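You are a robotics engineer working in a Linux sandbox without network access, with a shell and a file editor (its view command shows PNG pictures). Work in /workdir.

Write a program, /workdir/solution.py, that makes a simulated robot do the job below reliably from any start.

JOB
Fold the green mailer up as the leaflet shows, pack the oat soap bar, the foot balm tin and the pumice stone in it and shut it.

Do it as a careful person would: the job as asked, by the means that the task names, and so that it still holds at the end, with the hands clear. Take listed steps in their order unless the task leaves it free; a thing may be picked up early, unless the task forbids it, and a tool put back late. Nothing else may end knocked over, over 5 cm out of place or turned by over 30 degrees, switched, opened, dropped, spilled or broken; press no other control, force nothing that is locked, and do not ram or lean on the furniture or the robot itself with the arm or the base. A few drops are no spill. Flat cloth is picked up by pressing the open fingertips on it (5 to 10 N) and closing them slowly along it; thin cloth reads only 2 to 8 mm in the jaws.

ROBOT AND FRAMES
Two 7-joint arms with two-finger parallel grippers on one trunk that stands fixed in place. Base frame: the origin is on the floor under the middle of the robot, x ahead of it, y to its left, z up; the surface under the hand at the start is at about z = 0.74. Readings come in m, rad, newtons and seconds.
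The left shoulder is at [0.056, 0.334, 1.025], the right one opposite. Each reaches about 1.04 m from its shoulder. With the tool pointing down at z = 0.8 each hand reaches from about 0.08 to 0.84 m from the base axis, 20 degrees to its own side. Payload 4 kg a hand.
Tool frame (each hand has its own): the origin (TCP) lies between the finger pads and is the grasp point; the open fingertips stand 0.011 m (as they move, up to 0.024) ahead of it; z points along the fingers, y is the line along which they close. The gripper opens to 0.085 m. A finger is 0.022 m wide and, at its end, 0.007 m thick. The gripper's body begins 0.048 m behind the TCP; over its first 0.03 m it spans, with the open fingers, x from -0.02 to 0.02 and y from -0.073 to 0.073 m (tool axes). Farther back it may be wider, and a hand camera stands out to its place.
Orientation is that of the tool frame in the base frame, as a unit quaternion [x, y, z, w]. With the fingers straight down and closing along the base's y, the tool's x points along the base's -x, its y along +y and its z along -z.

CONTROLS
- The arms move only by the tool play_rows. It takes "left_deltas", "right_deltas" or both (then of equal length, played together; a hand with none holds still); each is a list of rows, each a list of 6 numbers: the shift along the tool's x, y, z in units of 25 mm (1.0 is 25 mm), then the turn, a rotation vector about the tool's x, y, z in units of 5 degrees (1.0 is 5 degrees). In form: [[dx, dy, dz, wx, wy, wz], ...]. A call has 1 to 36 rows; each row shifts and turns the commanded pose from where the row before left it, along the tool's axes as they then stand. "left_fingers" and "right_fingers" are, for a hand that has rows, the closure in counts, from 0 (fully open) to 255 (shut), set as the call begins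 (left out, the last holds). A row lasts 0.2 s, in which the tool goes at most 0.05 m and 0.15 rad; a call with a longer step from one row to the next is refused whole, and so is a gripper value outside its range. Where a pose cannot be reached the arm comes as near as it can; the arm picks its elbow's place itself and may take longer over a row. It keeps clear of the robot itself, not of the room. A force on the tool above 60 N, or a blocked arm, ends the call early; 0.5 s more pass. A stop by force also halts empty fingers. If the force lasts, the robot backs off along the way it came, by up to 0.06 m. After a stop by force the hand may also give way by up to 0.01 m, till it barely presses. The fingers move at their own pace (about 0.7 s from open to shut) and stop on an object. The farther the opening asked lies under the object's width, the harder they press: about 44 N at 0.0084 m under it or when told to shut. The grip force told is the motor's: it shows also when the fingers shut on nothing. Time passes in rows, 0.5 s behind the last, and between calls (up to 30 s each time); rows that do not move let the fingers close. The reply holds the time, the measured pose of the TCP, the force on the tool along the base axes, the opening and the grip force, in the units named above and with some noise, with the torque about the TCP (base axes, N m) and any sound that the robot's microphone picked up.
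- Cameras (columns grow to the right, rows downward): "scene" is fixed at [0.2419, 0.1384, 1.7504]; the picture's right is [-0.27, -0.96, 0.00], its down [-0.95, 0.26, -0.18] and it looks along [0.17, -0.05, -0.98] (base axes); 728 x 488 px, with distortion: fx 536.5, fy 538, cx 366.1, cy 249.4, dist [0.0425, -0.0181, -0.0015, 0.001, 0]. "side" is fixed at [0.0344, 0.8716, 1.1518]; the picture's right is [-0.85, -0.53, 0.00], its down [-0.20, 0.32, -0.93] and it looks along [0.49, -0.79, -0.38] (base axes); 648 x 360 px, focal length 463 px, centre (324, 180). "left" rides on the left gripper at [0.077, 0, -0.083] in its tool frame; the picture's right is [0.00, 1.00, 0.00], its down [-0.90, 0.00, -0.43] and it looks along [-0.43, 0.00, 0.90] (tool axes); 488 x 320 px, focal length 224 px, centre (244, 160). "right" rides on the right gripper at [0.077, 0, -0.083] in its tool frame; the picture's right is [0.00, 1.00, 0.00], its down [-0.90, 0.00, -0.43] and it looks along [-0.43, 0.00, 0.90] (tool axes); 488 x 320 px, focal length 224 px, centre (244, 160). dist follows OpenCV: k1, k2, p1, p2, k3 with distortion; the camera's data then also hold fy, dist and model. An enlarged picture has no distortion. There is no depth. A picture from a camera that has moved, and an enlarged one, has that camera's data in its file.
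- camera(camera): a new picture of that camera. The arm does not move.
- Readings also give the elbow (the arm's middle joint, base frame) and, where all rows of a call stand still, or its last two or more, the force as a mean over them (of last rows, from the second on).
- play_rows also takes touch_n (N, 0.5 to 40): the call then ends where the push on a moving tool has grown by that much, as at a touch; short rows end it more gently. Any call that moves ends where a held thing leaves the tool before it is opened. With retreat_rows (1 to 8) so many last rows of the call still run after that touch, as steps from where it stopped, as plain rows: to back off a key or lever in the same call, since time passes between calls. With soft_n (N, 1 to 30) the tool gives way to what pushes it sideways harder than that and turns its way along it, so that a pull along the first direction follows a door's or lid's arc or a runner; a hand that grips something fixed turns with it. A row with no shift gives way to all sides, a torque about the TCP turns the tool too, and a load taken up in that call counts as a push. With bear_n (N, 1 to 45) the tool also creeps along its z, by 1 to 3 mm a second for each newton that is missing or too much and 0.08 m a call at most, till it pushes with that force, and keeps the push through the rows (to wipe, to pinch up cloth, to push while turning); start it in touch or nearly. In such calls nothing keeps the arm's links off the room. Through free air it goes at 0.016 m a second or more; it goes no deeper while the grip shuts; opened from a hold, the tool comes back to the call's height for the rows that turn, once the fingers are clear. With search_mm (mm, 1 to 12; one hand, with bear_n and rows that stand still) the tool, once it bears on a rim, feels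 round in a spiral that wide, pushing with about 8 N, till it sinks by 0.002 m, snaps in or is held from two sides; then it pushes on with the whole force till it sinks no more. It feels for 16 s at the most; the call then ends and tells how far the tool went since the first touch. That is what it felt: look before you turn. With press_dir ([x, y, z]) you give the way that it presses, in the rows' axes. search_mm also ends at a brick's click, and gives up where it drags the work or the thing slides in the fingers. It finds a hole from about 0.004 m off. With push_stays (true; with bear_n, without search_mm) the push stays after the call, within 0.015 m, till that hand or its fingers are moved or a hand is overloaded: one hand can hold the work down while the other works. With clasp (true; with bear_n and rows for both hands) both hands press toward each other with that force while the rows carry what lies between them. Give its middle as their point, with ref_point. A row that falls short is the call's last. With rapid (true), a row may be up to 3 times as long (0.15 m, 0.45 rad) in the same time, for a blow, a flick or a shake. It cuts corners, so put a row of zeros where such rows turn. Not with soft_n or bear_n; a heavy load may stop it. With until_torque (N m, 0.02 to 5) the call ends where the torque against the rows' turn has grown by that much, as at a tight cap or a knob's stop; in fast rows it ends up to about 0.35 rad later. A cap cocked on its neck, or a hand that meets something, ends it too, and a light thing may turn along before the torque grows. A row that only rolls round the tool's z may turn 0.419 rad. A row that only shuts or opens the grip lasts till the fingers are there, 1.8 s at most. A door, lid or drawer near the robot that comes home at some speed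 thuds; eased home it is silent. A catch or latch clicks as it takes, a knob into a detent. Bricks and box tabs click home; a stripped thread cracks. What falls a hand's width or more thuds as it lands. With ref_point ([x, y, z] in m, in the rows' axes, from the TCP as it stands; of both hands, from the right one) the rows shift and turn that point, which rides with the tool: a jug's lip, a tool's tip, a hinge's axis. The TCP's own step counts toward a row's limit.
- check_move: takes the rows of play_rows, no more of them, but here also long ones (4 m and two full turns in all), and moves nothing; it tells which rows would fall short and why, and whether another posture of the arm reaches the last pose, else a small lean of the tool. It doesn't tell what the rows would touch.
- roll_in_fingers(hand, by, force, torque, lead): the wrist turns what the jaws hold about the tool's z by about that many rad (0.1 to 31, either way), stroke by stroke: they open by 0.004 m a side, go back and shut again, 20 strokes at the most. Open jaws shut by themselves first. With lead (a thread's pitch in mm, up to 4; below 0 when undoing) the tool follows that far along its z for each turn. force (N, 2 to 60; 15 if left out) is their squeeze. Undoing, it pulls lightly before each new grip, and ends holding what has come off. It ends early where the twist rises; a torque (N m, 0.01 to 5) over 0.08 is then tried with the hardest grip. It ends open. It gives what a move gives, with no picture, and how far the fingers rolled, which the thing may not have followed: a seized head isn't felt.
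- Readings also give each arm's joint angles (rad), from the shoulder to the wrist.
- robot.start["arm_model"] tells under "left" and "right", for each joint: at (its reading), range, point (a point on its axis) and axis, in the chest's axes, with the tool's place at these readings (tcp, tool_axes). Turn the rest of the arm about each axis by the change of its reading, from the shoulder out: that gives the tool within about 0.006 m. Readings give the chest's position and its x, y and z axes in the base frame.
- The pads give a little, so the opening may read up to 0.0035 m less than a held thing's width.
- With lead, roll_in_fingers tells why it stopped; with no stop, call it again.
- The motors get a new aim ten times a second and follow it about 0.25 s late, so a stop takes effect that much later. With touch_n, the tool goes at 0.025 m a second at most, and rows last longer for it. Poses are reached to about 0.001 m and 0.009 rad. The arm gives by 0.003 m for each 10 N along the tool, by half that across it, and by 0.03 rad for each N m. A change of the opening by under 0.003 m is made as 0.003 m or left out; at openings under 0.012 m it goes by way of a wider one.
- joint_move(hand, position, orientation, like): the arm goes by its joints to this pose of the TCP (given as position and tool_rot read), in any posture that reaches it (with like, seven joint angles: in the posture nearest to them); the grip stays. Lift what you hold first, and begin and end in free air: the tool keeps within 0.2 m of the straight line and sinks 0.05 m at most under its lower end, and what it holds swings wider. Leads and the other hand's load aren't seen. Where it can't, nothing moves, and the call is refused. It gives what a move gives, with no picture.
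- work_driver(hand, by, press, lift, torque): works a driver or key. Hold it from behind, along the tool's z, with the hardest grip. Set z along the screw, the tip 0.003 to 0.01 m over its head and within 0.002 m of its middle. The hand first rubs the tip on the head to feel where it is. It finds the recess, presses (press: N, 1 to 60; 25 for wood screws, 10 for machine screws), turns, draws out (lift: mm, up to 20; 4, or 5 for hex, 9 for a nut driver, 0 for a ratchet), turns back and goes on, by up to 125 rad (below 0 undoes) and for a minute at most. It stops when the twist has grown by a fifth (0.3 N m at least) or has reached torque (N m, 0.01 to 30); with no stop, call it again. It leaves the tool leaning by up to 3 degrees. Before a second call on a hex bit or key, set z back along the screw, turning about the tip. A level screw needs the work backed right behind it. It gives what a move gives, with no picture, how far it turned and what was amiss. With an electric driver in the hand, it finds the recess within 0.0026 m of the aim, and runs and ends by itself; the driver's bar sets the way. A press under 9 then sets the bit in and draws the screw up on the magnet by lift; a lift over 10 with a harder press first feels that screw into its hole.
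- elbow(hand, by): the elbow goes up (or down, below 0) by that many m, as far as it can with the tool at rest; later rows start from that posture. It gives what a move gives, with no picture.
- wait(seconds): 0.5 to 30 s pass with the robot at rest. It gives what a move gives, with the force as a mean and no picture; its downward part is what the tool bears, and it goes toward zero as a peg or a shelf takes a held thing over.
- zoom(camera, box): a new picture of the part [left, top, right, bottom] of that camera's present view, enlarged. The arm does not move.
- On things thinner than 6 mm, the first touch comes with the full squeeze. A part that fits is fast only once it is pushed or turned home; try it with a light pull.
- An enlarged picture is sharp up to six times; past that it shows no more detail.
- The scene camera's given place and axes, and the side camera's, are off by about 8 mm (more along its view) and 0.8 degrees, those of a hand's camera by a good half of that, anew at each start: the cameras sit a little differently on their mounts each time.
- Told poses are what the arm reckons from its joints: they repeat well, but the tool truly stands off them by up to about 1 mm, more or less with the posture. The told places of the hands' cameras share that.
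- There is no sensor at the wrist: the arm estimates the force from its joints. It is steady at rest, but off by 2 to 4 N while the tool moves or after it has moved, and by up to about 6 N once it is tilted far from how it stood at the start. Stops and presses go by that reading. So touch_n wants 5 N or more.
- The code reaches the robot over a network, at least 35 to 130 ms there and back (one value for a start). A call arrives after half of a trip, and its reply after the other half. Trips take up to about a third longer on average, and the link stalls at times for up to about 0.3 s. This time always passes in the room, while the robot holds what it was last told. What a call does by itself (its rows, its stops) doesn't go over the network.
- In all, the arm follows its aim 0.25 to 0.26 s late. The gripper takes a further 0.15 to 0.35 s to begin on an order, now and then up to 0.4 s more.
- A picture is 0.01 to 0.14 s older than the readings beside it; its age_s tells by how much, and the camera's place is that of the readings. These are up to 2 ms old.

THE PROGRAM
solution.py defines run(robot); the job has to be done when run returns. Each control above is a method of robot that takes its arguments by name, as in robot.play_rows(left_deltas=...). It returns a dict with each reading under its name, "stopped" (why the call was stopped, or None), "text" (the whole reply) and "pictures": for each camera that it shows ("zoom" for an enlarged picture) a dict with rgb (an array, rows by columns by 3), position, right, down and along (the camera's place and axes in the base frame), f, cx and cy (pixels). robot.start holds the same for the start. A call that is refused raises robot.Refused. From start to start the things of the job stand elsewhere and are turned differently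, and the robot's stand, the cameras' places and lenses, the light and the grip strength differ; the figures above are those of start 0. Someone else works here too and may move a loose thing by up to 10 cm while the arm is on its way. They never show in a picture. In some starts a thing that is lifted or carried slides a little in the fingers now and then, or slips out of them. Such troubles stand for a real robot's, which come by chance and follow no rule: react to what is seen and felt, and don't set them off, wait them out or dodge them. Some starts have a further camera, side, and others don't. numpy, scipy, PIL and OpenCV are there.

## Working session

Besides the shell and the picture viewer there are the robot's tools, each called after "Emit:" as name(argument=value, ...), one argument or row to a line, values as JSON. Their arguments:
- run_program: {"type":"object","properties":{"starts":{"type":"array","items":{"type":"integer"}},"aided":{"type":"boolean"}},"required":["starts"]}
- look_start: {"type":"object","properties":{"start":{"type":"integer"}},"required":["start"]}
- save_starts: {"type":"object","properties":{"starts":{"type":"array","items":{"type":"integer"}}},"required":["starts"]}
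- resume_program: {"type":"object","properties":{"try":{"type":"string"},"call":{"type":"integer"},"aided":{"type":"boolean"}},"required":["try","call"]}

Start 0 reads:
t: 0.0
left_position: [0.513, 0.3606, 1.03]
left_tool_rot: [0.0, 1.0, 0.0, 0.0]
left_force: [-0.1, 0.0, 0.1]
left_wrist_torque: [-0.01, -0.02, -0.01]
left_finger_gap: 0.0852
left_gripper_force: 0.0
left_joint angles: [-0.763, 0.679, -1.29, 1.433, 0.649, 1.504, 2.639]
left_elbow: [0.2399, 0.516, 1.356]
right_position: [0.5311, -0.1132, 1.0132]
right_tool_rot: [0.0, 1.0, 0.0, 0.0]
right_force: [0.0, 0.2, 0.0]
right_wrist_torque: [-0.03, -0.02, -0.01]
right_finger_gap: 0.0852
right_gripper_force: 0.2
right_joint angles: [0.12, 0.592, -0.565, 1.241, 0.307, 1.395, 2.48]
right_elbow: [0.2911, -0.309, 1.3759]
chest position: [-0.0002, -0.0001, 1.0249]
chest axes: [[1.0, 0.0, 0.0], [0.0, 1.0, 0.0], [0.0, 0.0, 1.0]]
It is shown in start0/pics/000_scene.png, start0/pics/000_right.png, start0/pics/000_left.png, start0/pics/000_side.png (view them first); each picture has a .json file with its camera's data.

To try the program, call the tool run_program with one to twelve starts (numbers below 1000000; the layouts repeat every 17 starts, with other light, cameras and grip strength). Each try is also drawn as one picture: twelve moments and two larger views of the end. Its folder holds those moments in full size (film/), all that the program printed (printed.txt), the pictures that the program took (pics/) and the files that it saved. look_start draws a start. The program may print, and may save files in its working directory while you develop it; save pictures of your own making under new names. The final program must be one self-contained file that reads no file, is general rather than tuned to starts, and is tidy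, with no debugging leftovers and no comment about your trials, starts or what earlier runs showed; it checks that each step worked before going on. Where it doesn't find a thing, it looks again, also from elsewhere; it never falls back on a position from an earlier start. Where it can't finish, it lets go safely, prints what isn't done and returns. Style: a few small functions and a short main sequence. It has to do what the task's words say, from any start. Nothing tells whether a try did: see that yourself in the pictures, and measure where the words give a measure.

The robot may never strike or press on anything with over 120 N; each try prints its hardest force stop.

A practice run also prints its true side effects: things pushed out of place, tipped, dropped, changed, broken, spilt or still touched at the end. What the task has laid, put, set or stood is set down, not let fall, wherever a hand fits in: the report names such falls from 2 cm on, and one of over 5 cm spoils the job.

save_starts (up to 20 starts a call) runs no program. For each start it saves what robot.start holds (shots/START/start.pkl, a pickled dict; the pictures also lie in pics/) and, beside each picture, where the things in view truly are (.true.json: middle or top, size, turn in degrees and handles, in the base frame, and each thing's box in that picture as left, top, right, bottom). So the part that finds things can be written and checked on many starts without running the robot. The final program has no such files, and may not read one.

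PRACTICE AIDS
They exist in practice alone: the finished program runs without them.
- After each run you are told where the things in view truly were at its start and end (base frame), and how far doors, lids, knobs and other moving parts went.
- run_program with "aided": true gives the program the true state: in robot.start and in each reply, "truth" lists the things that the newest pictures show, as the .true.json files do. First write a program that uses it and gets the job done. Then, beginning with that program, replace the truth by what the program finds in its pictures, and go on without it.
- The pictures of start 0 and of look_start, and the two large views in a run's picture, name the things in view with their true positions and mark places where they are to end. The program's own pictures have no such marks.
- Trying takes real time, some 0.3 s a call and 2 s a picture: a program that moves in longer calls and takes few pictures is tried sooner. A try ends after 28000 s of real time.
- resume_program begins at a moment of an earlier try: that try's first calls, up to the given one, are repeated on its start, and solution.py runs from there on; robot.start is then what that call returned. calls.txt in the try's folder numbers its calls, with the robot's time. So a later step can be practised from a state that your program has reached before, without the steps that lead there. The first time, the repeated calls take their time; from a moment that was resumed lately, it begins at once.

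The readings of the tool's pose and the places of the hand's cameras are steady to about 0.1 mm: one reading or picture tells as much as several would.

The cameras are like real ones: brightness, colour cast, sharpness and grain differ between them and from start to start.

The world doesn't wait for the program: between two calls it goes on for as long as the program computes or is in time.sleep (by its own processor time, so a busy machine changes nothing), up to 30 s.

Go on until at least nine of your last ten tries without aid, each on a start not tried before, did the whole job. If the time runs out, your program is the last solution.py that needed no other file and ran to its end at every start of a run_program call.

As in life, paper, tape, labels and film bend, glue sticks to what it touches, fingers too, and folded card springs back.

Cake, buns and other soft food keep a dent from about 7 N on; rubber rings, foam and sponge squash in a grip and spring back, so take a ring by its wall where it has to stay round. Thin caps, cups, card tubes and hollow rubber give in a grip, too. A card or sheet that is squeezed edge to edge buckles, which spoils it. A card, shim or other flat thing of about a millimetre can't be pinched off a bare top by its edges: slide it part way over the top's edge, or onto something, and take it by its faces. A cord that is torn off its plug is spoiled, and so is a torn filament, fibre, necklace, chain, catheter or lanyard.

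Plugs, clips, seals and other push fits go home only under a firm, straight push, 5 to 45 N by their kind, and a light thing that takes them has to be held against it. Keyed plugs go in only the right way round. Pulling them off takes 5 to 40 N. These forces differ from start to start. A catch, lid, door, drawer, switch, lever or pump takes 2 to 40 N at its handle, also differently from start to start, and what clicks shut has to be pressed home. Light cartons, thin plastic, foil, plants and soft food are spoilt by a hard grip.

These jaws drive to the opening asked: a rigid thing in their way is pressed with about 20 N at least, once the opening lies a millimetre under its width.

```bash
cd /workdir; ls -laR . | head -60; cat start0/pics/*.json | head -150; nproc; python3 -c "import cv2, numpy, scipy; print(cv2.__version__, numpy.__version__, scipy.__version__)"
```

```text
.:
total 16
drwxr-xr-x  4 agent agent 4096 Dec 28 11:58 .
drwxr-xr-x 22 root  root  4096 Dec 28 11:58 ..
drwxr-xr-x  2 agent agent 4096 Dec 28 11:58 pics
drwxr-xr-x  3 agent agent 4096 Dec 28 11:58 start0

./pics:
total 8
drwxr-xr-x 2 agent agent 4096 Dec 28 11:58 .
drwxr-xr-x 4 agent agent 4096 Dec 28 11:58 ..

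./start0:
total 12
drwxr-xr-x 3 agent agent 4096 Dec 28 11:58 .
drwxr-xr-x 4 agent agent 4096 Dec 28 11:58 ..
drwxr-xr-x 2 agent agent 4096 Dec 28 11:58 pics

./start0/pics:
total 1480
drwxr-xr-x 2 agent agent   4096 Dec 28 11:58 .
drwxr-xr-x 3 agent agent   4096 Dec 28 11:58 ..
-rw-r--r-- 1 agent agent    193 Jan  1  1970 000_left.json
-rw-r--r-- 1 agent agent 250015 Jan  1  1970 000_left.png
-rw-r--r-- 1 agent agent    196 Jan  1  1970 000_right.json
-rw-r--r-- 1 agent agent 254611 Jan  1  1970 000_right.png
-rw-r--r-- 1 agent agent    276 Jan  1  1970 000_scene.json
-rw-r--r-- 1 agent agent 582374 Jan  1  1970 000_scene.png
-rw-r--r-- 1 agent agent    199 Jan  1  1970 000_side.json
-rw-r--r-- 1 agent agent 389191 Jan  1  1970 000_side.png
{"position": [0.4361, 0.36, 1.1124], "right": [0.0001, 1.0, 0.0007], "down": [0.9025, -0.0004, 0.4307], "along": [0.4307, 0.0005, -0.9025], "f": 223.9, "cx": 244.0, "cy": 160.0, "age_s": 0.046}{"position": [0.4547, -0.1132, 1.0952], "right": [0.001, 1.0, 0.0004], "down": [0.9026, -0.0011, 0.4304], "along": [0.4304, -0.0001, -0.9026], "f": 223.9, "cx": 244.0, "cy": 160.0, "age_s": 0.025}{"position": [0.2419, 0.1384, 1.7504], "right": [-0.2682, -0.9634, 0.0], "down": [-0.9475, 0.2638, -0.181], "along": [0.1743, -0.0485, -0.9835], "f": 536.5, "cx": 366.1, "cy": 249.4, "fy": 538.0, "dist": [0.0425, -0.0181, -0.0015, 0.001, 0], "model": "radial", "age_s": 0.072}{"position": [0.0344, 0.8716, 1.1518], "right": [-0.8504, -0.5261, 0.0], "down": [-0.1975, 0.3192, -0.9269], "along": [0.4876, -0.7882, -0.3754], "f": 462.7, "cx": 324.0, "cy": 180.0, "age_s": 0.102}2
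4.12.0 2.3.5 1.16.1
```

View /workdir/start0/pics/000_scene.png

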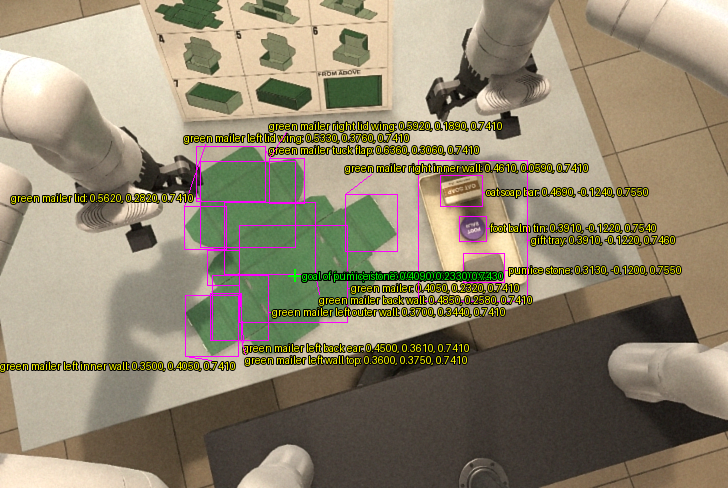

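View /workdir/start0/pics/000_right.png

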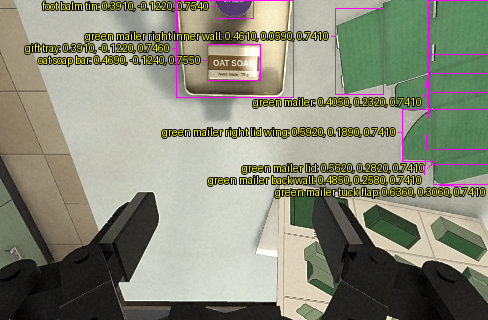

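View /workdir/start0/pics/000_left.png

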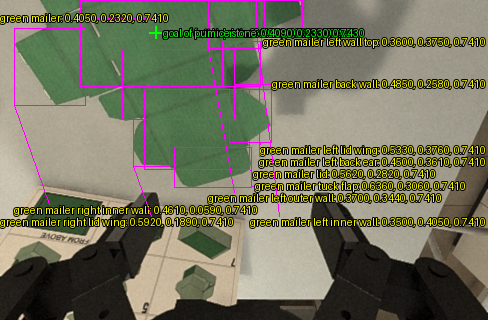

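View /workdir/start0/pics/000_side.png

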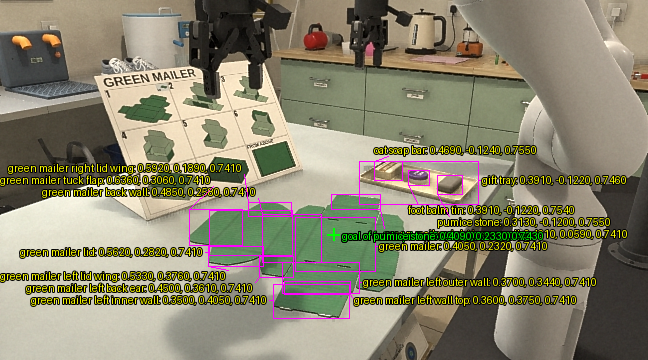

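Emit:
save_starts(
  starts=[0,1,2,3,4,5,6,7,8,9,10,11,12,13,14,15,16],
)

```text
shots/0: start.pkl, pics/000_scene.true.json, pics/000_right.true.json, pics/000_left.true.json, pics/000_side.true.json
shots/1: start.pkl, pics/000_scene.true.json, pics/000_right.true.json, pics/000_left.true.json, pics/000_side.true.json
shots/2: start.pkl, pics/000_scene.true.json, pics/000_right.true.json, pics/000_left.true.json, pics/000_side.true.json
shots/3: start.pkl, pics/000_scene.true.json, pics/000_right.true.json, pics/000_left.true.json, pics/000_side.true.json
shots/4: start.pkl, pics/000_scene.true.json, pics/000_right.true.json, pics/000_left.true.json, pics/000_side.true.json
shots/5: start.pkl, pics/000_scene.true.json, pics/000_right.true.json, pics/000_left.true.json, pics/000_side.true.json
shots/6: start.pkl, pics/000_scene.true.json, pics/000_right.true.json, pics/000_left.true.json, pics/000_side.true.json
shots/7: start.pkl, pics/000_scene.true.json, pics/000_right.true.json, pics/000_left.true.json, pics/000_side.true.json
shots/8: start.pkl, pics/000_scene.true.json, pics/000_right.true.json, pics/000_left.true.json, pics/000_side.true.json
shots/9: start.pkl, pics/000_scene.true.json, pics/000_right.true.json, pics/000_left.true.json, pics/000_side.true.json
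shots/10: start.pkl, pics/000_scene.true.json, pics/000_right.true.json, pics/000_left.true.json, pics/000_side.true.json
shots/11: start.pkl, pics/000_scene.true.json, pics/000_right.true.json, pics/000_left.true.json, pics/000_side.true.json
shots/12: start.pkl, pics/000_scene.true.json, pics/000_right.true.json, pics/000_left.true.json, pics/000_side.true.json
shots/13: start.pkl, pics/000_scene.true.json, pics/000_right.true.json, pics/000_left.true.json, pics/000_side.true.json
shots/14: start.pkl, pics/000_scene.true.json, pics/000_right.true.json, pics/000_left.true.json, pics/000_side.true.json
shots/15: start.pkl, pics/000_scene.true.json, pics/000_right.true.json, pics/000_left.true.json, pics/000_side.true.json
shots/16: start.pkl, pics/000_scene.true.json, pics/000_right.true.json, pics/000_left.true.json, pics/000_side.true.json
```

```bash
cd /workdir; ls shots/0 shots/0/pics; python3 -c "
import json,pickle
d=json.load(open('shots/0/pics/000_scene.true.json'))
for x in (d if isinstance(d,list) else [d]): print(x)
s=pickle.load(open('shots/0/start.pkl','rb'))
for k,v in s.items():
    if k!='pictures': print(k,v)
print({k:list(v.keys()) for k,v in s['pictures'].items()})
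"
```

```text
shots/0:
pics
start.pkl

shots/0/pics:
000_left.json
000_left.png
000_left.true.json
000_right.json
000_right.png
000_right.true.json
000_scene.json
000_scene.png
000_scene.true.json
000_side.json
000_side.png
000_side.true.json
{'time_s': 0.0, 'things': [{'name': 'green mailer', 'centre': [0.405, 0.232, 0.741], 'size': [0.176, 0.108, 0.003], 'yaw': -72.0, 'tilt': 0, 'foot_top_z': [0.74, 0.743], 'box': [239, 225, 347, 322]}, {'name': 'oat soap bar', 'centre': [0.469, -0.124, 0.755], 'size': [0.072, 0.044, 0.023], 'yaw': 89.0, 'tilt': 0, 'foot_top_z': [0.744, 0.767], 'box': [440, 175, 482, 206]}, {'name': 'green mailer inside', 'top': [0.409, 0.233, 0.743], 'size': [0.132, 0.081], 'yaw': -72.0}, {'name': 'foot balm tin', 'centre': [0.391, -0.122, 0.754], 'size': [0.048, 0.048, 0.021], 'yaw': 89.0, 'tilt': 0, 'foot_top_z': [0.744, 0.765], 'box': [459, 216, 486, 241]}, {'name': 'pumice stone', 'centre': [0.313, -0.12, 0.755], 'size': [0.074, 0.04, 0.022], 'yaw': 89.0, 'tilt': 0, 'foot_top_z': [0.744, 0.766], 'box': [463, 253, 504, 282]}, {'name': 'green mailer left lid wing', 'centre': [0.533, 0.376, 0.741], 'handles': [[0.537, 0.398, 0.741]], 'moves': 'turns', 'axis': [0.95, 0.3, 0.0], 'pivot': [0.537, 0.355, 0.741], 'now': 0.0, 'shut_open': [90.0, 0.0], 'box': [184, 206, 226, 249]}, {'name': 'green mailer left back ear', 'centre': [0.45, 0.361, 0.741], 'handles': [[0.441, 0.377, 0.741]], 'moves': 'turns', 'axis': [0.95, 0.3, 0.0], 'pivot': [0.459, 0.339, 0.741], 'now': 0.0, 'shut_open': [90.0, 0.0], 'box': [207, 250, 239, 285]}, {'name': 'green mailer lid', 'centre': [0.562, 0.282, 0.741], 'moves': 'turns', 'axis': [0.3, -0.95, 0.0], 'pivot': [0.512, 0.266, 0.741], 'now': -0.0, 'shut_open': [90.0, 0.0], 'box': [200, 161, 295, 247]}, {'name': 'gift tray', 'centre':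 [0.391, -0.122, 0.746], 'size': [0.15, 0.25, 0.013], 'yaw': 89.0, 'tilt': 0, 'foot_top_z': [0.74, 0.753], 'box': [418, 160, 527, 301]}, {'name': 'green mailer back wall', 'centre': [0.485, 0.258, 0.741], 'moves': 'turns', 'axis': [0.3, -0.95, 0.0], 'pivot': [0.457, 0.249, 0.741], 'now': -0.0, 'shut_open': [90.0, 0.0], 'box': [224, 202, 315, 274]}, {'name': 'green mailer tuck flap', 'centre': [0.636, 0.306, 0.741], 'handles': [[0.653, 0.311, 0.741]], 'moves': 'turns', 'axis': [0.3, -0.95, 0.0], 'pivot': [0.612, 0.298, 0.741], 'now': -0.0, 'shut_open': [90.0, 0.0], 'box': [196, 146, 265, 201]}, {'name': 'green mailer left outer wall', 'centre': [0.37, 0.344, 0.741], 'moves': 'turns', 'axis': [0.95, 0.3, 0.0], 'pivot': [0.378, 0.316, 0.741], 'now': -0.0, 'shut_open': [90.0, 0.0], 'box': [212, 275, 268, 340]}, {'name': 'green mailer left wall top', 'centre': [0.36, 0.375, 0.741], 'moves': 'turns', 'axis': [0.95, 0.3, 0.0], 'pivot': [0.361, 0.372, 0.741], 'now': 0.0, 'shut_open': [90.0, 0.0], 'box': [210, 293, 241, 340]}, {'name': 'green mailer right inner wall', 'centre': [0.461, 0.059, 0.741], 'handles': [[0.467, 0.039, 0.741]], 'moves': 'turns', 'axis': [-0.95, -0.3, 0.0], 'pivot': [0.452, 0.086, 0.741], 'now': 0.0, 'shut_open': [90.0, 0.0], 'box': [345, 194, 397, 251]}, {'name': 'green mailer left inner wall', 'centre': [0.35, 0.405, 0.741], 'handles': [[0.344, 0.425, 0.741]], 'moves': 'turns', 'axis': [0.95, 0.3, 0.0], 'pivot': [0.359, 0.378, 0.741], 'now': 0.0, 'shut_open': [90.0, 0.0], 'box': [185, 295, 238, 356]}, {'name': 'green mailer right lid wing', 'centre': [0.592, 0.189, 0.741], 'handles': [[0.609, 0.173, 0.741]], 'moves': 'turns', 'axis': [-0.95, -0.3, 0.0], 'pivot': [0.584, 0.208, 0.741], 'now': 0.0, 'shut_open': [90.0, 0.0], 'box': [269, 158, 304, 203]}]}
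stopped None
text t: 0.0
left_position: [0.513, 0.3606, 1.03]
left_tool_rot: [0.0, 1.0, 0.0, 0.0]
left_force: [-0.1, 0.0, 0.1]
left_wrist_torque: [-0.01, -0.02, -0.01]
left_finger_gap: 0.0852
left_gripper_force: 0.0
left_joint angles: [-0.763, 0.679, -1.29, 1.433, 0.649, 1.504, 2.639]
left_elbow: [0.2399, 0.516, 1.356]
right_position: [0.5311, -0.1132, 1.0132]
right_tool_rot: [0.0, 1.0, 0.0, 0.0]
right_force: [0.0, 0.2, 0.0]
right_wrist_torque: [-0.03, -0.02, -0.01]
right_finger_gap: 0.0852
right_gripper_force: 0.2
right_joint angles: [0.12, 0.592, -0.565, 1.241, 0.307, 1.395, 2.48]
right_elbow: [0.2911, -0.309, 1.3759]
chest position: [-0.0002, -0.0001, 1.0249]
chest axes: [[1.0, 0.0, 0.0], [0.0, 1.0, 0.0], [0.0, 0.0, 1.0]]
t 0.0
left_position [0.513, 0.3606, 1.03]
left_tool_rot [0.0, 1.0, 0.0, 0.0]
left_force [-0.1, 0.0, 0.1]
left_wrist_torque [-0.01, -0.02, -0.01]
left_finger_gap 0.0852
left_gripper_force 0.0
left_joint angles [-0.763, 0.679, -1.29, 1.433, 0.649, 1.504, 2.639]
left_elbow [0.2399, 0.516, 1.356]
right_position [0.5311, -0.1132, 1.0132]
right_tool_rot [0.0, 1.0, 0.0, 0.0]
right_force [0.0, 0.2, 0.0]
right_wrist_torque [-0.03, -0.02, -0.01]
right_finger_gap 0.0852
right_gripper_force 0.2
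right_joint angles [0.12, 0.592, -0.565, 1.241, 0.307, 1.395, 2.48]
right_elbow [0.2911, -0.309, 1.3759]
chest position [-0.0002, -0.0001, 1.0249]
chest axes [[1.0, 0.0, 0.0], [0.0, 1.0, 0.0], [0.0, 0.0, 1.0]]
arm_model {'left': {'at': [-0.76341, 0.67841, -1.28962, 1.43361, 0.64926, 1.50482, 2.63946], 'range': [[-3.05433, 3.05433], [-2.19911, 2.19911], [-3.05433, 3.05433], [0.03491, 2.53073], [-3.05433, 3.05433], [-2.04204, 2.04204], [-3.05433, 3.05433]], 'point': [[0.06, 0.33, -0.1284], [0.0563, 0.3339, 0.0], [0.1473, 0.4298, 0.1638], [0.2404, 0.5165, 0.3314], [0.4205, 0.4118, 0.3215], [0.5131, 0.3608, 0.3145], [0.513, 0.3607, 0.147]], 'axis': [[0.0, 0.0, -1.0], [-0.6914, 0.7225, 0.0], [0.4534, 0.4339, 0.7786], [0.3485, 0.7177, -0.6029], [0.8746, -0.4803, -0.0661], [0.4814, 0.8765, 0.0004], [0.0, 0.0005, -1.0]], 'slides': [False, False, False, False, False, False, False], 'tcp': [0.513, 0.3608, 0.005], 'tool_axes': [[-1.0, 0.0001, 0.0], [0.0001, 1.0, 0.0005], [0.0, 0.0005, -1.0]]}, 'right': {'at': [0.11973, 0.59097, -0.56566, 1.24093, 0.3077, 1.39399, 2.48011], 'range': [[-3.05433, 3.05433], [-2.19911, 2.19911], [-3.05433, 3.05433], [0.03491, 2.53073], [-3.05433, 3.05433], [-2.04204, 2.04204], [-3.05433, 3.05433]], 'point': [[0.06, -0.33, -0.1284], [0.0606, -0.3353, 0.0], [0.1778, -0.3277, 0.1747], [0.2907, -0.3086, 0.3513], [0.4492, -0.1777, 0.3165], [0.5314, -0.1136, 0.2979], [0.5312, -0.1134, 0.1304]], 'axis': [[0.0, 0.0, 1.0], [-0.1195, 0.9928, 0.0], [-0.5531, -0.0666, -0.8304], [-0.5428, 0.785, 0.2986], [-0.7771, -0.6042, 0.176], [-0.6138, 0.7895, 0.0004], [0.0003, -0.0002, 1.0]], 'slides': [False, False, False, False, False, False, False], 'tcp': [0.5312, -0.1133, -0.0116], 'tool_axes': [[-1.0, 0.0007, 0.0003], [0.0007, 1.0, 0.0002], [-0.0003, 0.0002, -1.0]]}}
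{'scene': ['position', 'right', 'down', 'along', 'f', 'cx', 'cy', 'fy', 'dist', 'model', 'age_s', 'rgb'], 'right': ['position', 'right', 'down', 'along', 'f', 'cx', 'cy', 'age_s', 'rgb'], 'left': ['position', 'right', 'down', 'along', 'f', 'cx', 'cy', 'age_s', 'rgb'], 'side': ['position', 'right', 'down', 'along', 'f', 'cx', 'cy', 'age_s', 'rgb']}
```

View /workdir/shots/0/pics/000_scene.png

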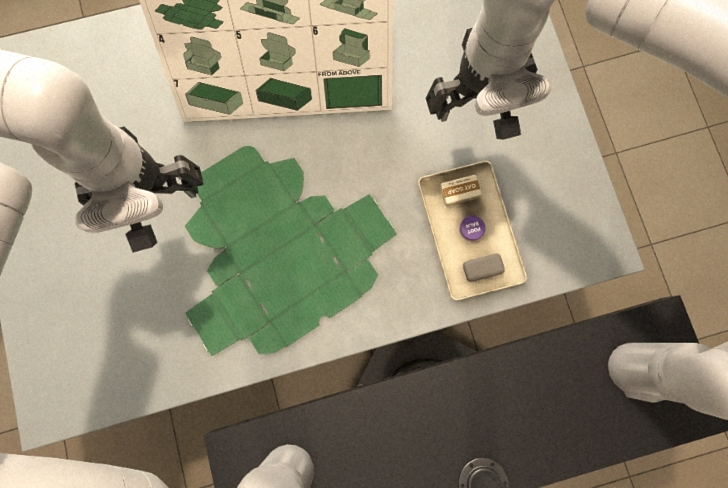

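```bash
cd /workdir; mkdir -p dev; python3 -c "
import cv2,numpy as np,json,pickle
ims=[]
for s in range(17):
    im=cv2.imread(f'shots/{s}/pics/000_scene.png'); print(s,im.shape)
    im=cv2.resize(im,(600,400)); cv2.putText(im,str(s),(10,30),0,1,(0,0,255),2); ims.append(im)
ims.append(ims[0]*0)
cv2.imwrite('dev/m1.png',np.vstack([np.hstack(ims[i*3:i*3+3]) for i in range(3)]))
cv2.imwrite('dev/m2.png',np.vstack([np.hstack(ims[9+i*3:9+i*3+3]) for i in range(3)]))
import glob
for s in range(17):
    T={}
    for f in glob.glob(f'shots/{s}/pics/*.true.json'):
        for t in json.load(open(f))['things']: T[t['name']]=t
    print('---',s)
    for n,t in T.items():
        if 'size' in t: print('  ',n,t.get('centre',t.get('top')),t['size'],t['yaw'])
    st=pickle.load(open(f'shots/{s}/start.pkl','rb'))
    print('  ',st['left_position'],st['right_position'],st['chest position'],st['pictures']['scene']['position'],list(st['pictures']))
"
```

```text
0 (488, 728, 3)
1 (488, 728, 3)
2 (488, 728, 3)
3 (488, 728, 3)
4 (488, 728, 3)
5 (488, 728, 3)
6 (488, 728, 3)
7 (488, 728, 3)
8 (488, 728, 3)
9 (488, 728, 3)
10 (488, 728, 3)
11 (488, 728, 3)
12 (488, 728, 3)
13 (488, 728, 3)
14 (488, 728, 3)
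15 (488, 728, 3)
16 (488, 728, 3)
--- 0
   green mailer [0.405, 0.232, 0.741] [0.176, 0.108, 0.003] -72.0
   oat soap bar [0.469, -0.124, 0.755] [0.072, 0.044, 0.023] 89.0
   green mailer inside [0.409, 0.233, 0.743] [0.132, 0.081] -72.0
   foot balm tin [0.391, -0.122, 0.754] [0.048, 0.048, 0.021] 89.0
   pumice stone [0.313, -0.12, 0.755] [0.074, 0.04, 0.022] 89.0
   gift tray [0.391, -0.122, 0.746] [0.15, 0.25, 0.013] 89.0
   [0.513, 0.3606, 1.03] [0.5311, -0.1132, 1.0132] [-0.0002, -0.0001, 1.0249] [0.2419 0.1384 1.7504] ['scene', 'right', 'left', 'side']
--- 1
   green mailer [0.368, 0.275, 0.741] [0.176, 0.108, 0.003] -120.0
   oat soap bar [0.339, -0.006, 0.755] [0.072, 0.044, 0.023] -109.0
   green mailer inside [0.372, 0.273, 0.743] [0.132, 0.081] -120.0
   foot balm tin [0.413, -0.032, 0.754] [0.048, 0.048, 0.021] -109.0
   pumice stone [0.486, -0.057, 0.755] [0.074, 0.04, 0.022] -109.0
   gift tray [0.413, -0.032, 0.746] [0.15, 0.25, 0.013] -109.0
   [0.4254, 0.3381, 1.0693] [0.3754, -0.0198, 1.0122] [-0.0001, 0.0002, 1.0247] [0.2564 0.128  1.7684] ['scene', 'right', 'left', 'side']
--- 2
   green mailer [0.327, 0.173, 0.741] [0.176, 0.108, 0.003] -98.0
   oat soap bar [0.364, -0.155, 0.755] [0.072, 0.044, 0.023] -71.0
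   green mailer inside [0.331, 0.172, 0.743] [0.132, 0.081] -98.0
   foot balm tin [0.437, -0.129, 0.754] [0.048, 0.048, 0.021] -71.0
   pumice stone [0.511, -0.103, 0.755] [0.074, 0.04, 0.022] -71.0
   gift tray [0.437, -0.129, 0.746] [0.15, 0.25, 0.013] -71.0
   [0.4231, 0.182, 1.0677] [0.5103, -0.1875, 0.9877] [-0.0001, 0.0001, 1.0248] [ 0.2827 -0.0158  1.7685] ['scene', 'right', 'left', 'side']
--- 3
   green mailer [0.559, 0.158, 0.741] [0.176, 0.108, 0.003] -29.0
   oat soap bar [0.543, -0.148, 0.755] [0.072, 0.044, 0.023] -120.0
   green mailer inside [0.561, 0.161, 0.743] [0.132, 0.081] -29.0
   foot balm tin [0.61, -0.187, 0.754] [0.048, 0.048, 0.021] -120.0
   pumice stone [0.678, -0.226, 0.755] [0.074, 0.04, 0.022] -120.0
   [0.5177, 0.1666, 0.9836] [0.4885, -0.2376, 1.0539] [-0.0, -0.0001, 1.0246] [ 0.28   -0.0667  2.0683] ['scene', 'right', 'left', 'side']
--- 4
   green mailer [0.497, 0.214, 0.741] [0.176, 0.108, 0.003] -51.0
   oat soap bar [0.52, -0.063, 0.755] [0.072, 0.044, 0.023] 79.0
   green mailer inside [0.501, 0.216, 0.743] [0.132, 0.081] -51.0
   foot balm tin [0.443, -0.048, 0.754] [0.048, 0.048, 0.021] 79.0
   pumice stone [0.367, -0.032, 0.755] [0.074, 0.04, 0.022] 79.0
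   gift tray [0.443, -0.048, 0.746] [0.15, 0.25, 0.013] 79.0
   [0.557, 0.2884, 0.9852] [0.5357, -0.0888, 1.0106] [0.0, 0.0002, 1.0247] [ 0.3382 -0.1194  1.7402] ['scene', 'right', 'left', 'side']
--- 5
   green mailer [0.368, 0.102, 0.741] [0.176, 0.108, 0.003] -68.0
   oat soap bar [0.313, -0.208, 0.755] [0.072, 0.044, 0.023] -98.0
   green mailer inside [0.372, 0.103, 0.743] [0.132, 0.081] -68.0
   foot balm tin [0.391, -0.218, 0.754] [0.048, 0.048, 0.021] -98.0
   pumice stone [0.468, -0.228, 0.755] [0.074, 0.04, 0.022] -98.0
   gift tray [0.391, -0.218, 0.746] [0.15, 0.25, 0.013] -98.0
   [0.4541, 0.0698, 1.0618] [0.4661, -0.279, 1.0371] [-0.0, -0.0, 1.0247] [ 0.0691 -0.1467  2.0892] ['scene', 'right', 'left', 'side']
--- 6
   green mailer [0.388, 0.148, 0.741] [0.176, 0.108, 0.003] -100.0
   oat soap bar [0.516, -0.153, 0.755] [0.072, 0.044, 0.023] 95.0
   green mailer inside [0.392, 0.147, 0.743] [0.132, 0.081] -100.0
   foot balm tin [0.438, -0.16, 0.754] [0.048, 0.048, 0.021] 95.0
   pumice stone [0.36, -0.166, 0.755] [0.074, 0.04, 0.022] 95.0
   gift tray [0.438, -0.16, 0.746] [0.15, 0.25, 0.013] 95.0
   [0.5208, 0.1544, 0.9935] [0.4921, -0.2299, 1.0084] [0.0001, 0.0001, 1.025] [0.1247 0.0369 1.7338] ['scene', 'right', 'left', 'side']
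--- 7
   green mailer [0.377, 0.326, 0.741] [0.176, 0.108, 0.003] -72.0
   oat soap bar [0.405, -0.039, 0.755] [0.072, 0.044, 0.023] -89.0
   green mailer inside [0.381, 0.327, 0.743] [0.132, 0.081] -72.0
   foot balm tin [0.483, -0.038, 0.754] [0.048, 0.048, 0.021] -89.0
   pumice stone [0.561, -0.037, 0.755] [0.074, 0.04, 0.022] -89.0
   [0.4748, 0.4312, 0.9985] [0.3741, -0.0314, 1.0646] [0.0001, -0.0001, 1.0248] [0.3237 0.072  1.7427] ['scene', 'right', 'left', 'side']
--- 8
   green mailer [0.476, 0.163, 0.741] [0.176, 0.108, 0.003] -70.0
   oat soap bar [0.563, -0.139, 0.755] [0.072, 0.044, 0.023] 87.0
   green mailer inside [0.48, 0.164, 0.743] [0.132, 0.081] -70.0
   foot balm tin [0.485, -0.135, 0.754] [0.048, 0.048, 0.021] 87.0
   pumice stone [0.407, -0.132, 0.755] [0.074, 0.04, 0.022] 87.0
   gift tray [0.485, -0.135, 0.746] [0.15, 0.25, 0.013] 87.0
   [0.4919, 0.2315, 1.0416] [0.5116, -0.1827, 1.0475] [-0.0, 0.0, 1.0246] [ 0.3024 -0.0221  1.7505] ['scene', 'right', 'left', 'side']
--- 9
   green mailer [0.391, 0.302, 0.741] [0.176, 0.108, 0.003] -108.0
   oat soap bar [0.518, -0.055, 0.755] [0.072, 0.044, 0.023] 138.0
   green mailer inside [0.394, 0.301, 0.743] [0.132, 0.081] -108.0
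   foot balm tin [0.466, -0.113, 0.754] [0.048, 0.048, 0.021] 138.0
   pumice stone [0.414, -0.171, 0.755] [0.074, 0.04, 0.022] 138.0
   gift tray [0.466, -0.113, 0.746] [0.15, 0.25, 0.013] 138.0
   [0.5182, 0.3534, 1.017] [0.529, -0.1235, 0.9978] [0.0001, -0.0001, 1.0248] [0.4196 0.0515 1.7558] ['scene', 'right', 'left', 'side']
--- 10
   green mailer [0.488, 0.269, 0.741] [0.176, 0.108, 0.003] -62.0
   oat soap bar [0.441, -0.127, 0.755] [0.072, 0.044, 0.023] -91.0
   green mailer inside [0.492, 0.271, 0.743] [0.132, 0.081] -62.0
   foot balm tin [0.519, -0.128, 0.754] [0.048, 0.048, 0.021] -91.0
   pumice stone [0.597, -0.129, 0.755] [0.074, 0.04, 0.022] -91.0
   [0.5239, 0.3448, 0.9746] [0.454, -0.0755, 1.0465] [-0.0, 0.0001, 1.0248] [ 0.4488 -0.1779  1.7676] ['scene', 'right', 'left', 'side']
--- 11
   green mailer [0.39, 0.211, 0.741] [0.176, 0.108, 0.003] -80.0
   oat soap bar [0.353, -0.134, 0.755] [0.072, 0.044, 0.023] -92.0
   green mailer inside [0.394, 0.212, 0.743] [0.132, 0.081] -80.0
   foot balm tin [0.431, -0.137, 0.754] [0.048, 0.048, 0.021] -92.0
   pumice stone [0.509, -0.14, 0.755] [0.074, 0.04, 0.022] -92.0
   [0.4968, 0.2208, 0.9924] [0.5034, -0.2038, 1.0441] [0.0001, -0.0, 1.0249] [ 0.1723 -0.0544  1.7163] ['scene', 'right', 'left', 'side']
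--- 12
   green mailer [0.434, 0.226, 0.741] [0.176, 0.108, 0.003] -168.0
   oat soap bar [0.384, -0.143, 0.755] [0.072, 0.044, 0.023] -115.0
   green mailer inside [0.435, 0.223, 0.743] [0.132, 0.081] -168.0
   foot balm tin [0.455, -0.176, 0.754] [0.048, 0.048, 0.021] -115.0
   pumice stone [0.526, -0.209, 0.755] [0.074, 0.04, 0.022] -115.0
   gift tray [0.455, -0.176, 0.746] [0.15, 0.25, 0.013] -115.0
   [0.4868, 0.2418, 0.9979] [0.5098, -0.1881, 1.0234] [-0.0001, 0.0001, 1.0248] [ 0.1816 -0.1118  1.7009] ['scene', 'right', 'left', 'side']
--- 13
   green mailer [0.481, 0.254, 0.741] [0.176, 0.108, 0.003] -138.0
   oat soap bar [0.447, -0.108, 0.755] [0.072, 0.044, 0.023] -75.0
   green mailer inside [0.483, 0.251, 0.743] [0.132, 0.081] -138.0
   foot balm tin [0.522, -0.088, 0.754] [0.048, 0.048, 0.021] -75.0
   pumice stone [0.598, -0.069, 0.755] [0.074, 0.04, 0.022] -75.0
   gift tray [0.522, -0.088, 0.746] [0.15, 0.25, 0.013] -75.0
   [0.4574, 0.3525, 1.0287] [0.4503, -0.0928, 1.0514] [-0.0001, 0.0001, 1.0248] [0.3457 0.1859 1.7806] ['scene', 'right', 'left', 'side']
--- 14
   green mailer [0.361, 0.229, 0.741] [0.176, 0.108, 0.003] -84.0
   oat soap bar [0.321, -0.154, 0.755] [0.072, 0.044, 0.023] -68.0
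   green mailer inside [0.365, 0.23, 0.743] [0.132, 0.081] -84.0
   foot balm tin [0.393, -0.125, 0.754] [0.048, 0.048, 0.021] -68.0
   pumice stone [0.465, -0.096, 0.755] [0.074, 0.04, 0.022] -68.0
   gift tray [0.393, -0.125, 0.746] [0.15, 0.25, 0.013] -68.0
   [0.4443, 0.3128, 1.0748] [0.5245, -0.1413, 1.0152] [-0.0001, 0.0002, 1.0249] [ 0.0413 -0.1184  2.1008] ['scene', 'right', 'left', 'side']
--- 15
   green mailer [0.396, 0.28, 0.741] [0.176, 0.108, 0.003] -67.0
   oat soap bar [0.345, -0.086, 0.755] [0.072, 0.044, 0.023] -77.0
   green mailer inside [0.4, 0.282, 0.743] [0.132, 0.081] -67.0
   foot balm tin [0.421, -0.069, 0.754] [0.048, 0.048, 0.021] -77.0
   pumice stone [0.498, -0.052, 0.755] [0.074, 0.04, 0.022] -77.0
   gift tray [0.421, -0.069, 0.746] [0.15, 0.25, 0.013] -77.0
   [0.4852, 0.4476, 1.0049] [0.5296, -0.1228, 0.9767] [-0.0001, 0.0001, 1.0248] [0.5679 0.1645 1.8171] ['scene', 'right', 'left', 'side']
--- 16
   green mailer [0.405, 0.209, 0.741] [0.176, 0.108, 0.003] -48.0
   oat soap bar [0.331, -0.055, 0.755] [0.072, 0.044, 0.023] -97.0
   green mailer inside [0.408, 0.212, 0.743] [0.132, 0.081] -48.0
   foot balm tin [0.408, -0.065, 0.754] [0.048, 0.048, 0.021] -97.0
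   pumice stone [0.486, -0.074, 0.755] [0.074, 0.04, 0.022] -97.0
   gift tray [0.408, -0.065, 0.746] [0.15, 0.25, 0.013] -97.0
   [0.5159, 0.3581, 0.9844] [0.531, -0.1151, 0.9797] [-0.0, 0.0001, 1.025] [ 0.3218 -0.0945  1.759 ] ['scene', 'right', 'left', 'side']
```

View /workdir/dev/m1.png

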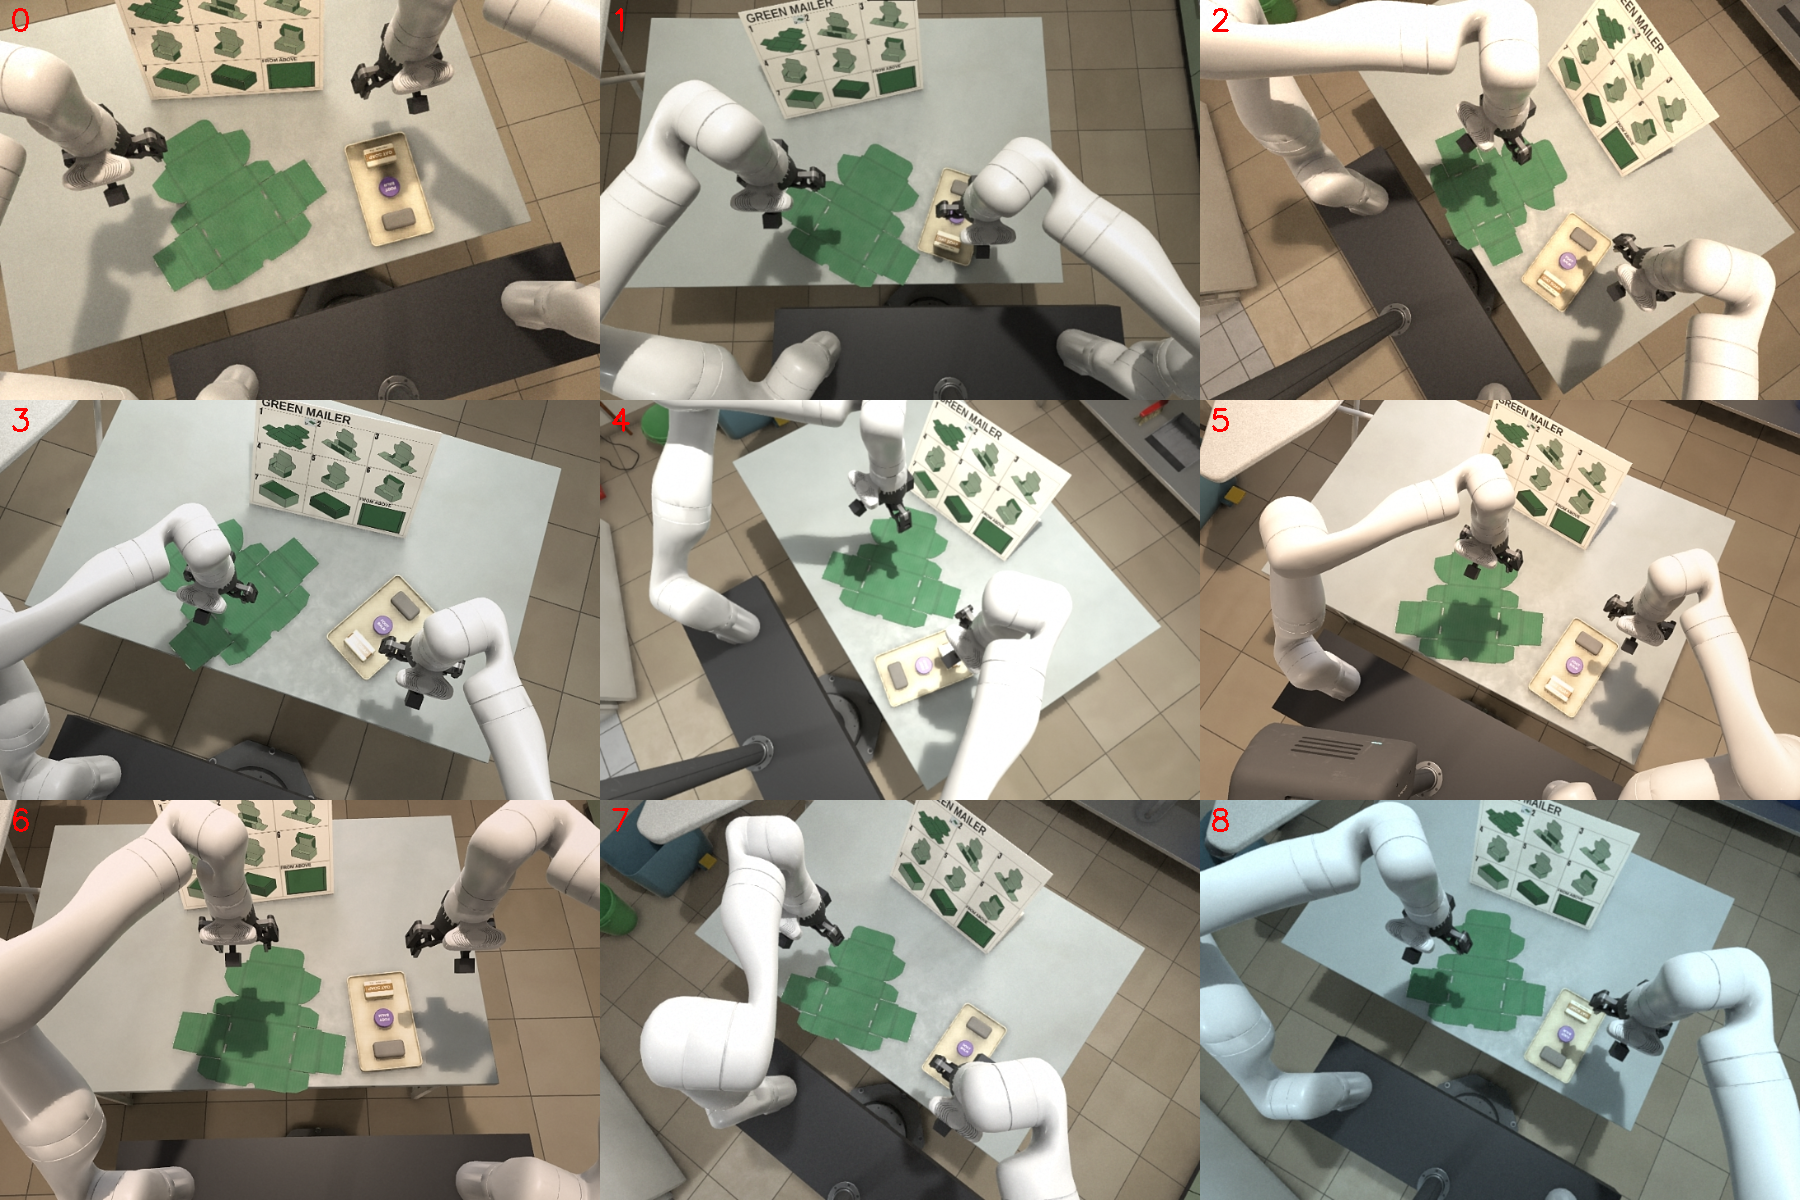

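View /workdir/dev/m2.png

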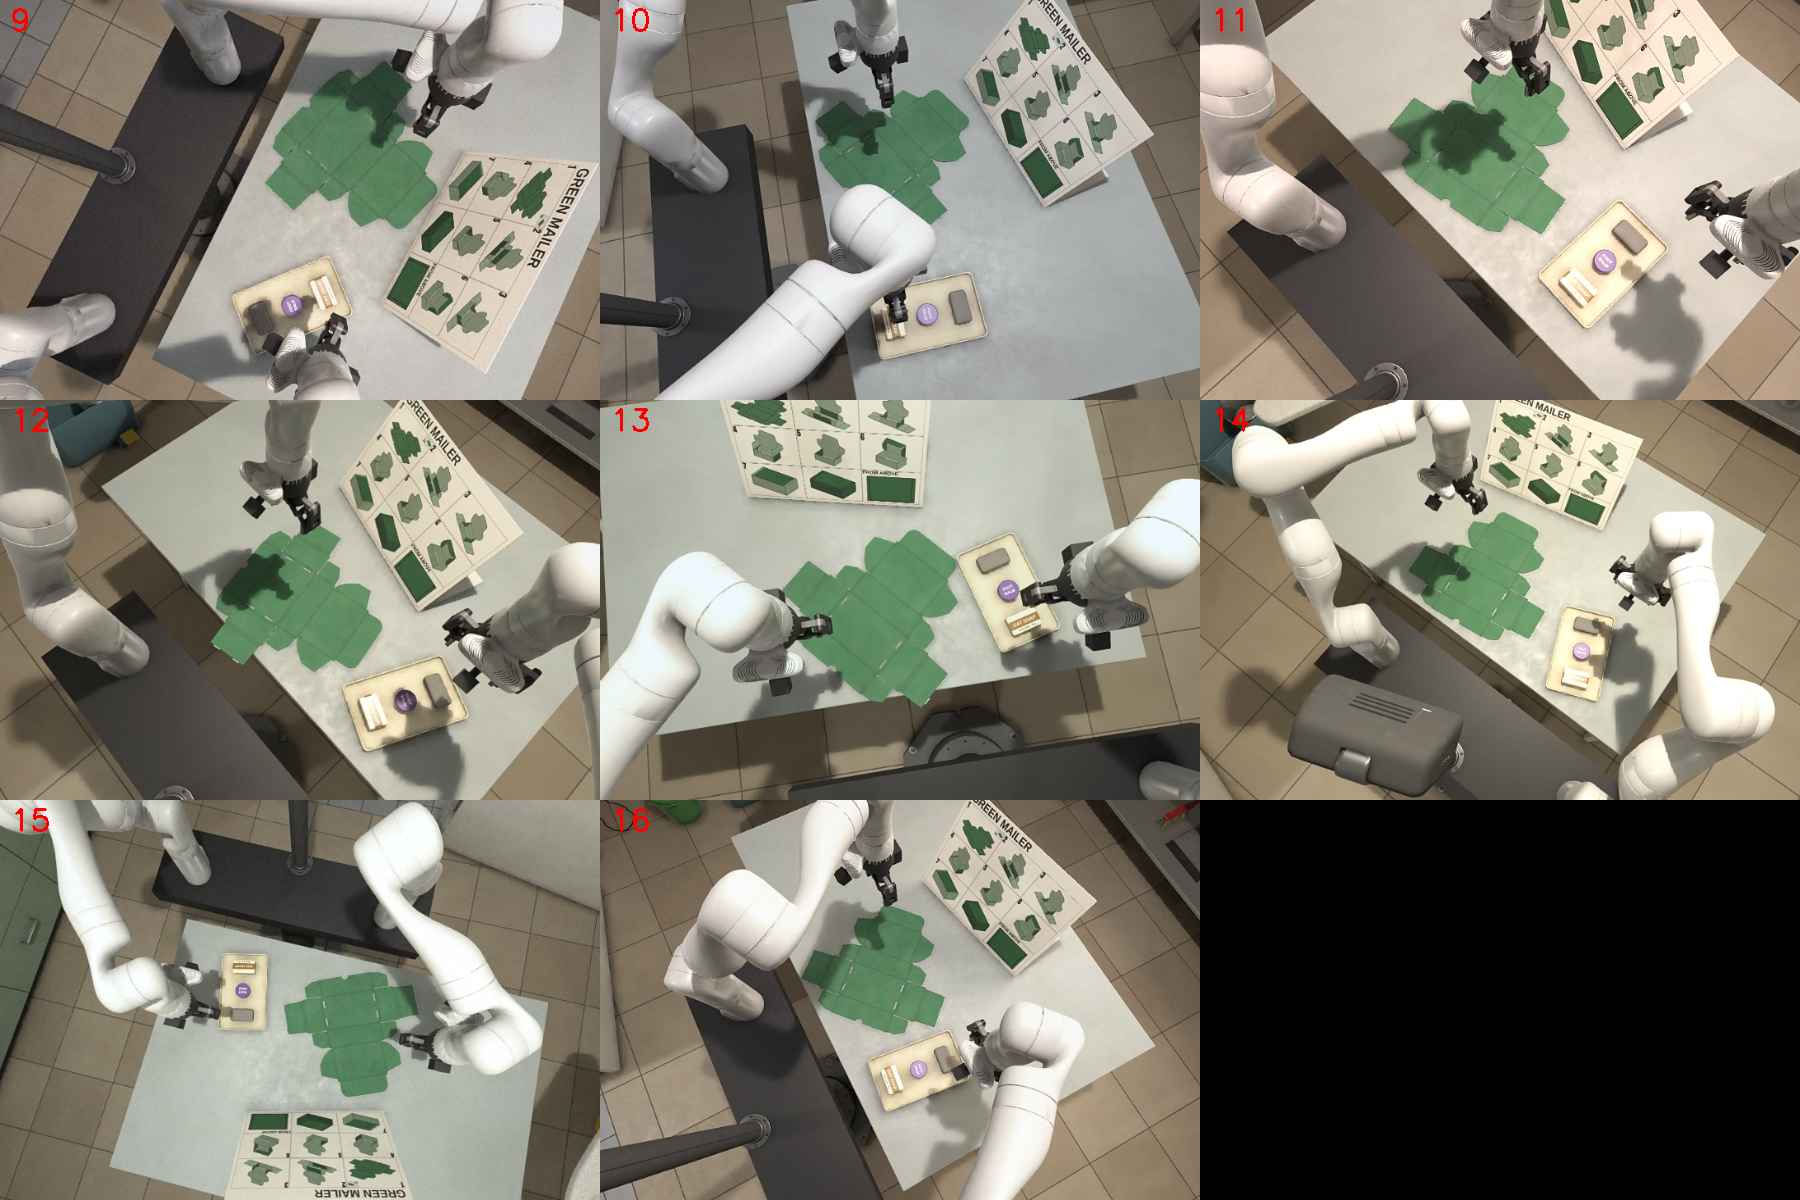

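```bash
cd /workdir; cat > solution.py <<'EOF'
import numpy as np, cv2, json
def save(r,name):
    for k,p in r['pictures'].items():
        print(name,k,p['rgb'].shape,{a:b for a,b in p.items() if a!='rgb'})
def run(robot):
    print([a for a in dir(robot) if not a.startswith('_')])
    for t in robot.start.get('truth',[]): print(t)
    r=robot.zoom(camera='scene',box=[250,0,560,170]); save(r,'a')
    r=robot.zoom(camera='scene',box=[290,0,410,85]); save(r,'a')
    r=robot.zoom(camera='scene',box=[370,10,490,95]); save(r,'a')
    r=robot.zoom(camera='scene',box=[430,30,550,115]); save(r,'a')
    print(r['text'])
    r=robot.play_rows(left_deltas=[[0,0,0,0,0,0]]); print(r['text']); print(r.keys()); save(r,'b')
EOF
python3 -c "
import cv2
im=cv2.imread('shots/1/pics/000_scene.png'); cv2.imwrite('dev/a.png',cv2.resize(im,None,fx=2,fy=2))"
```

```text
(no output)
```

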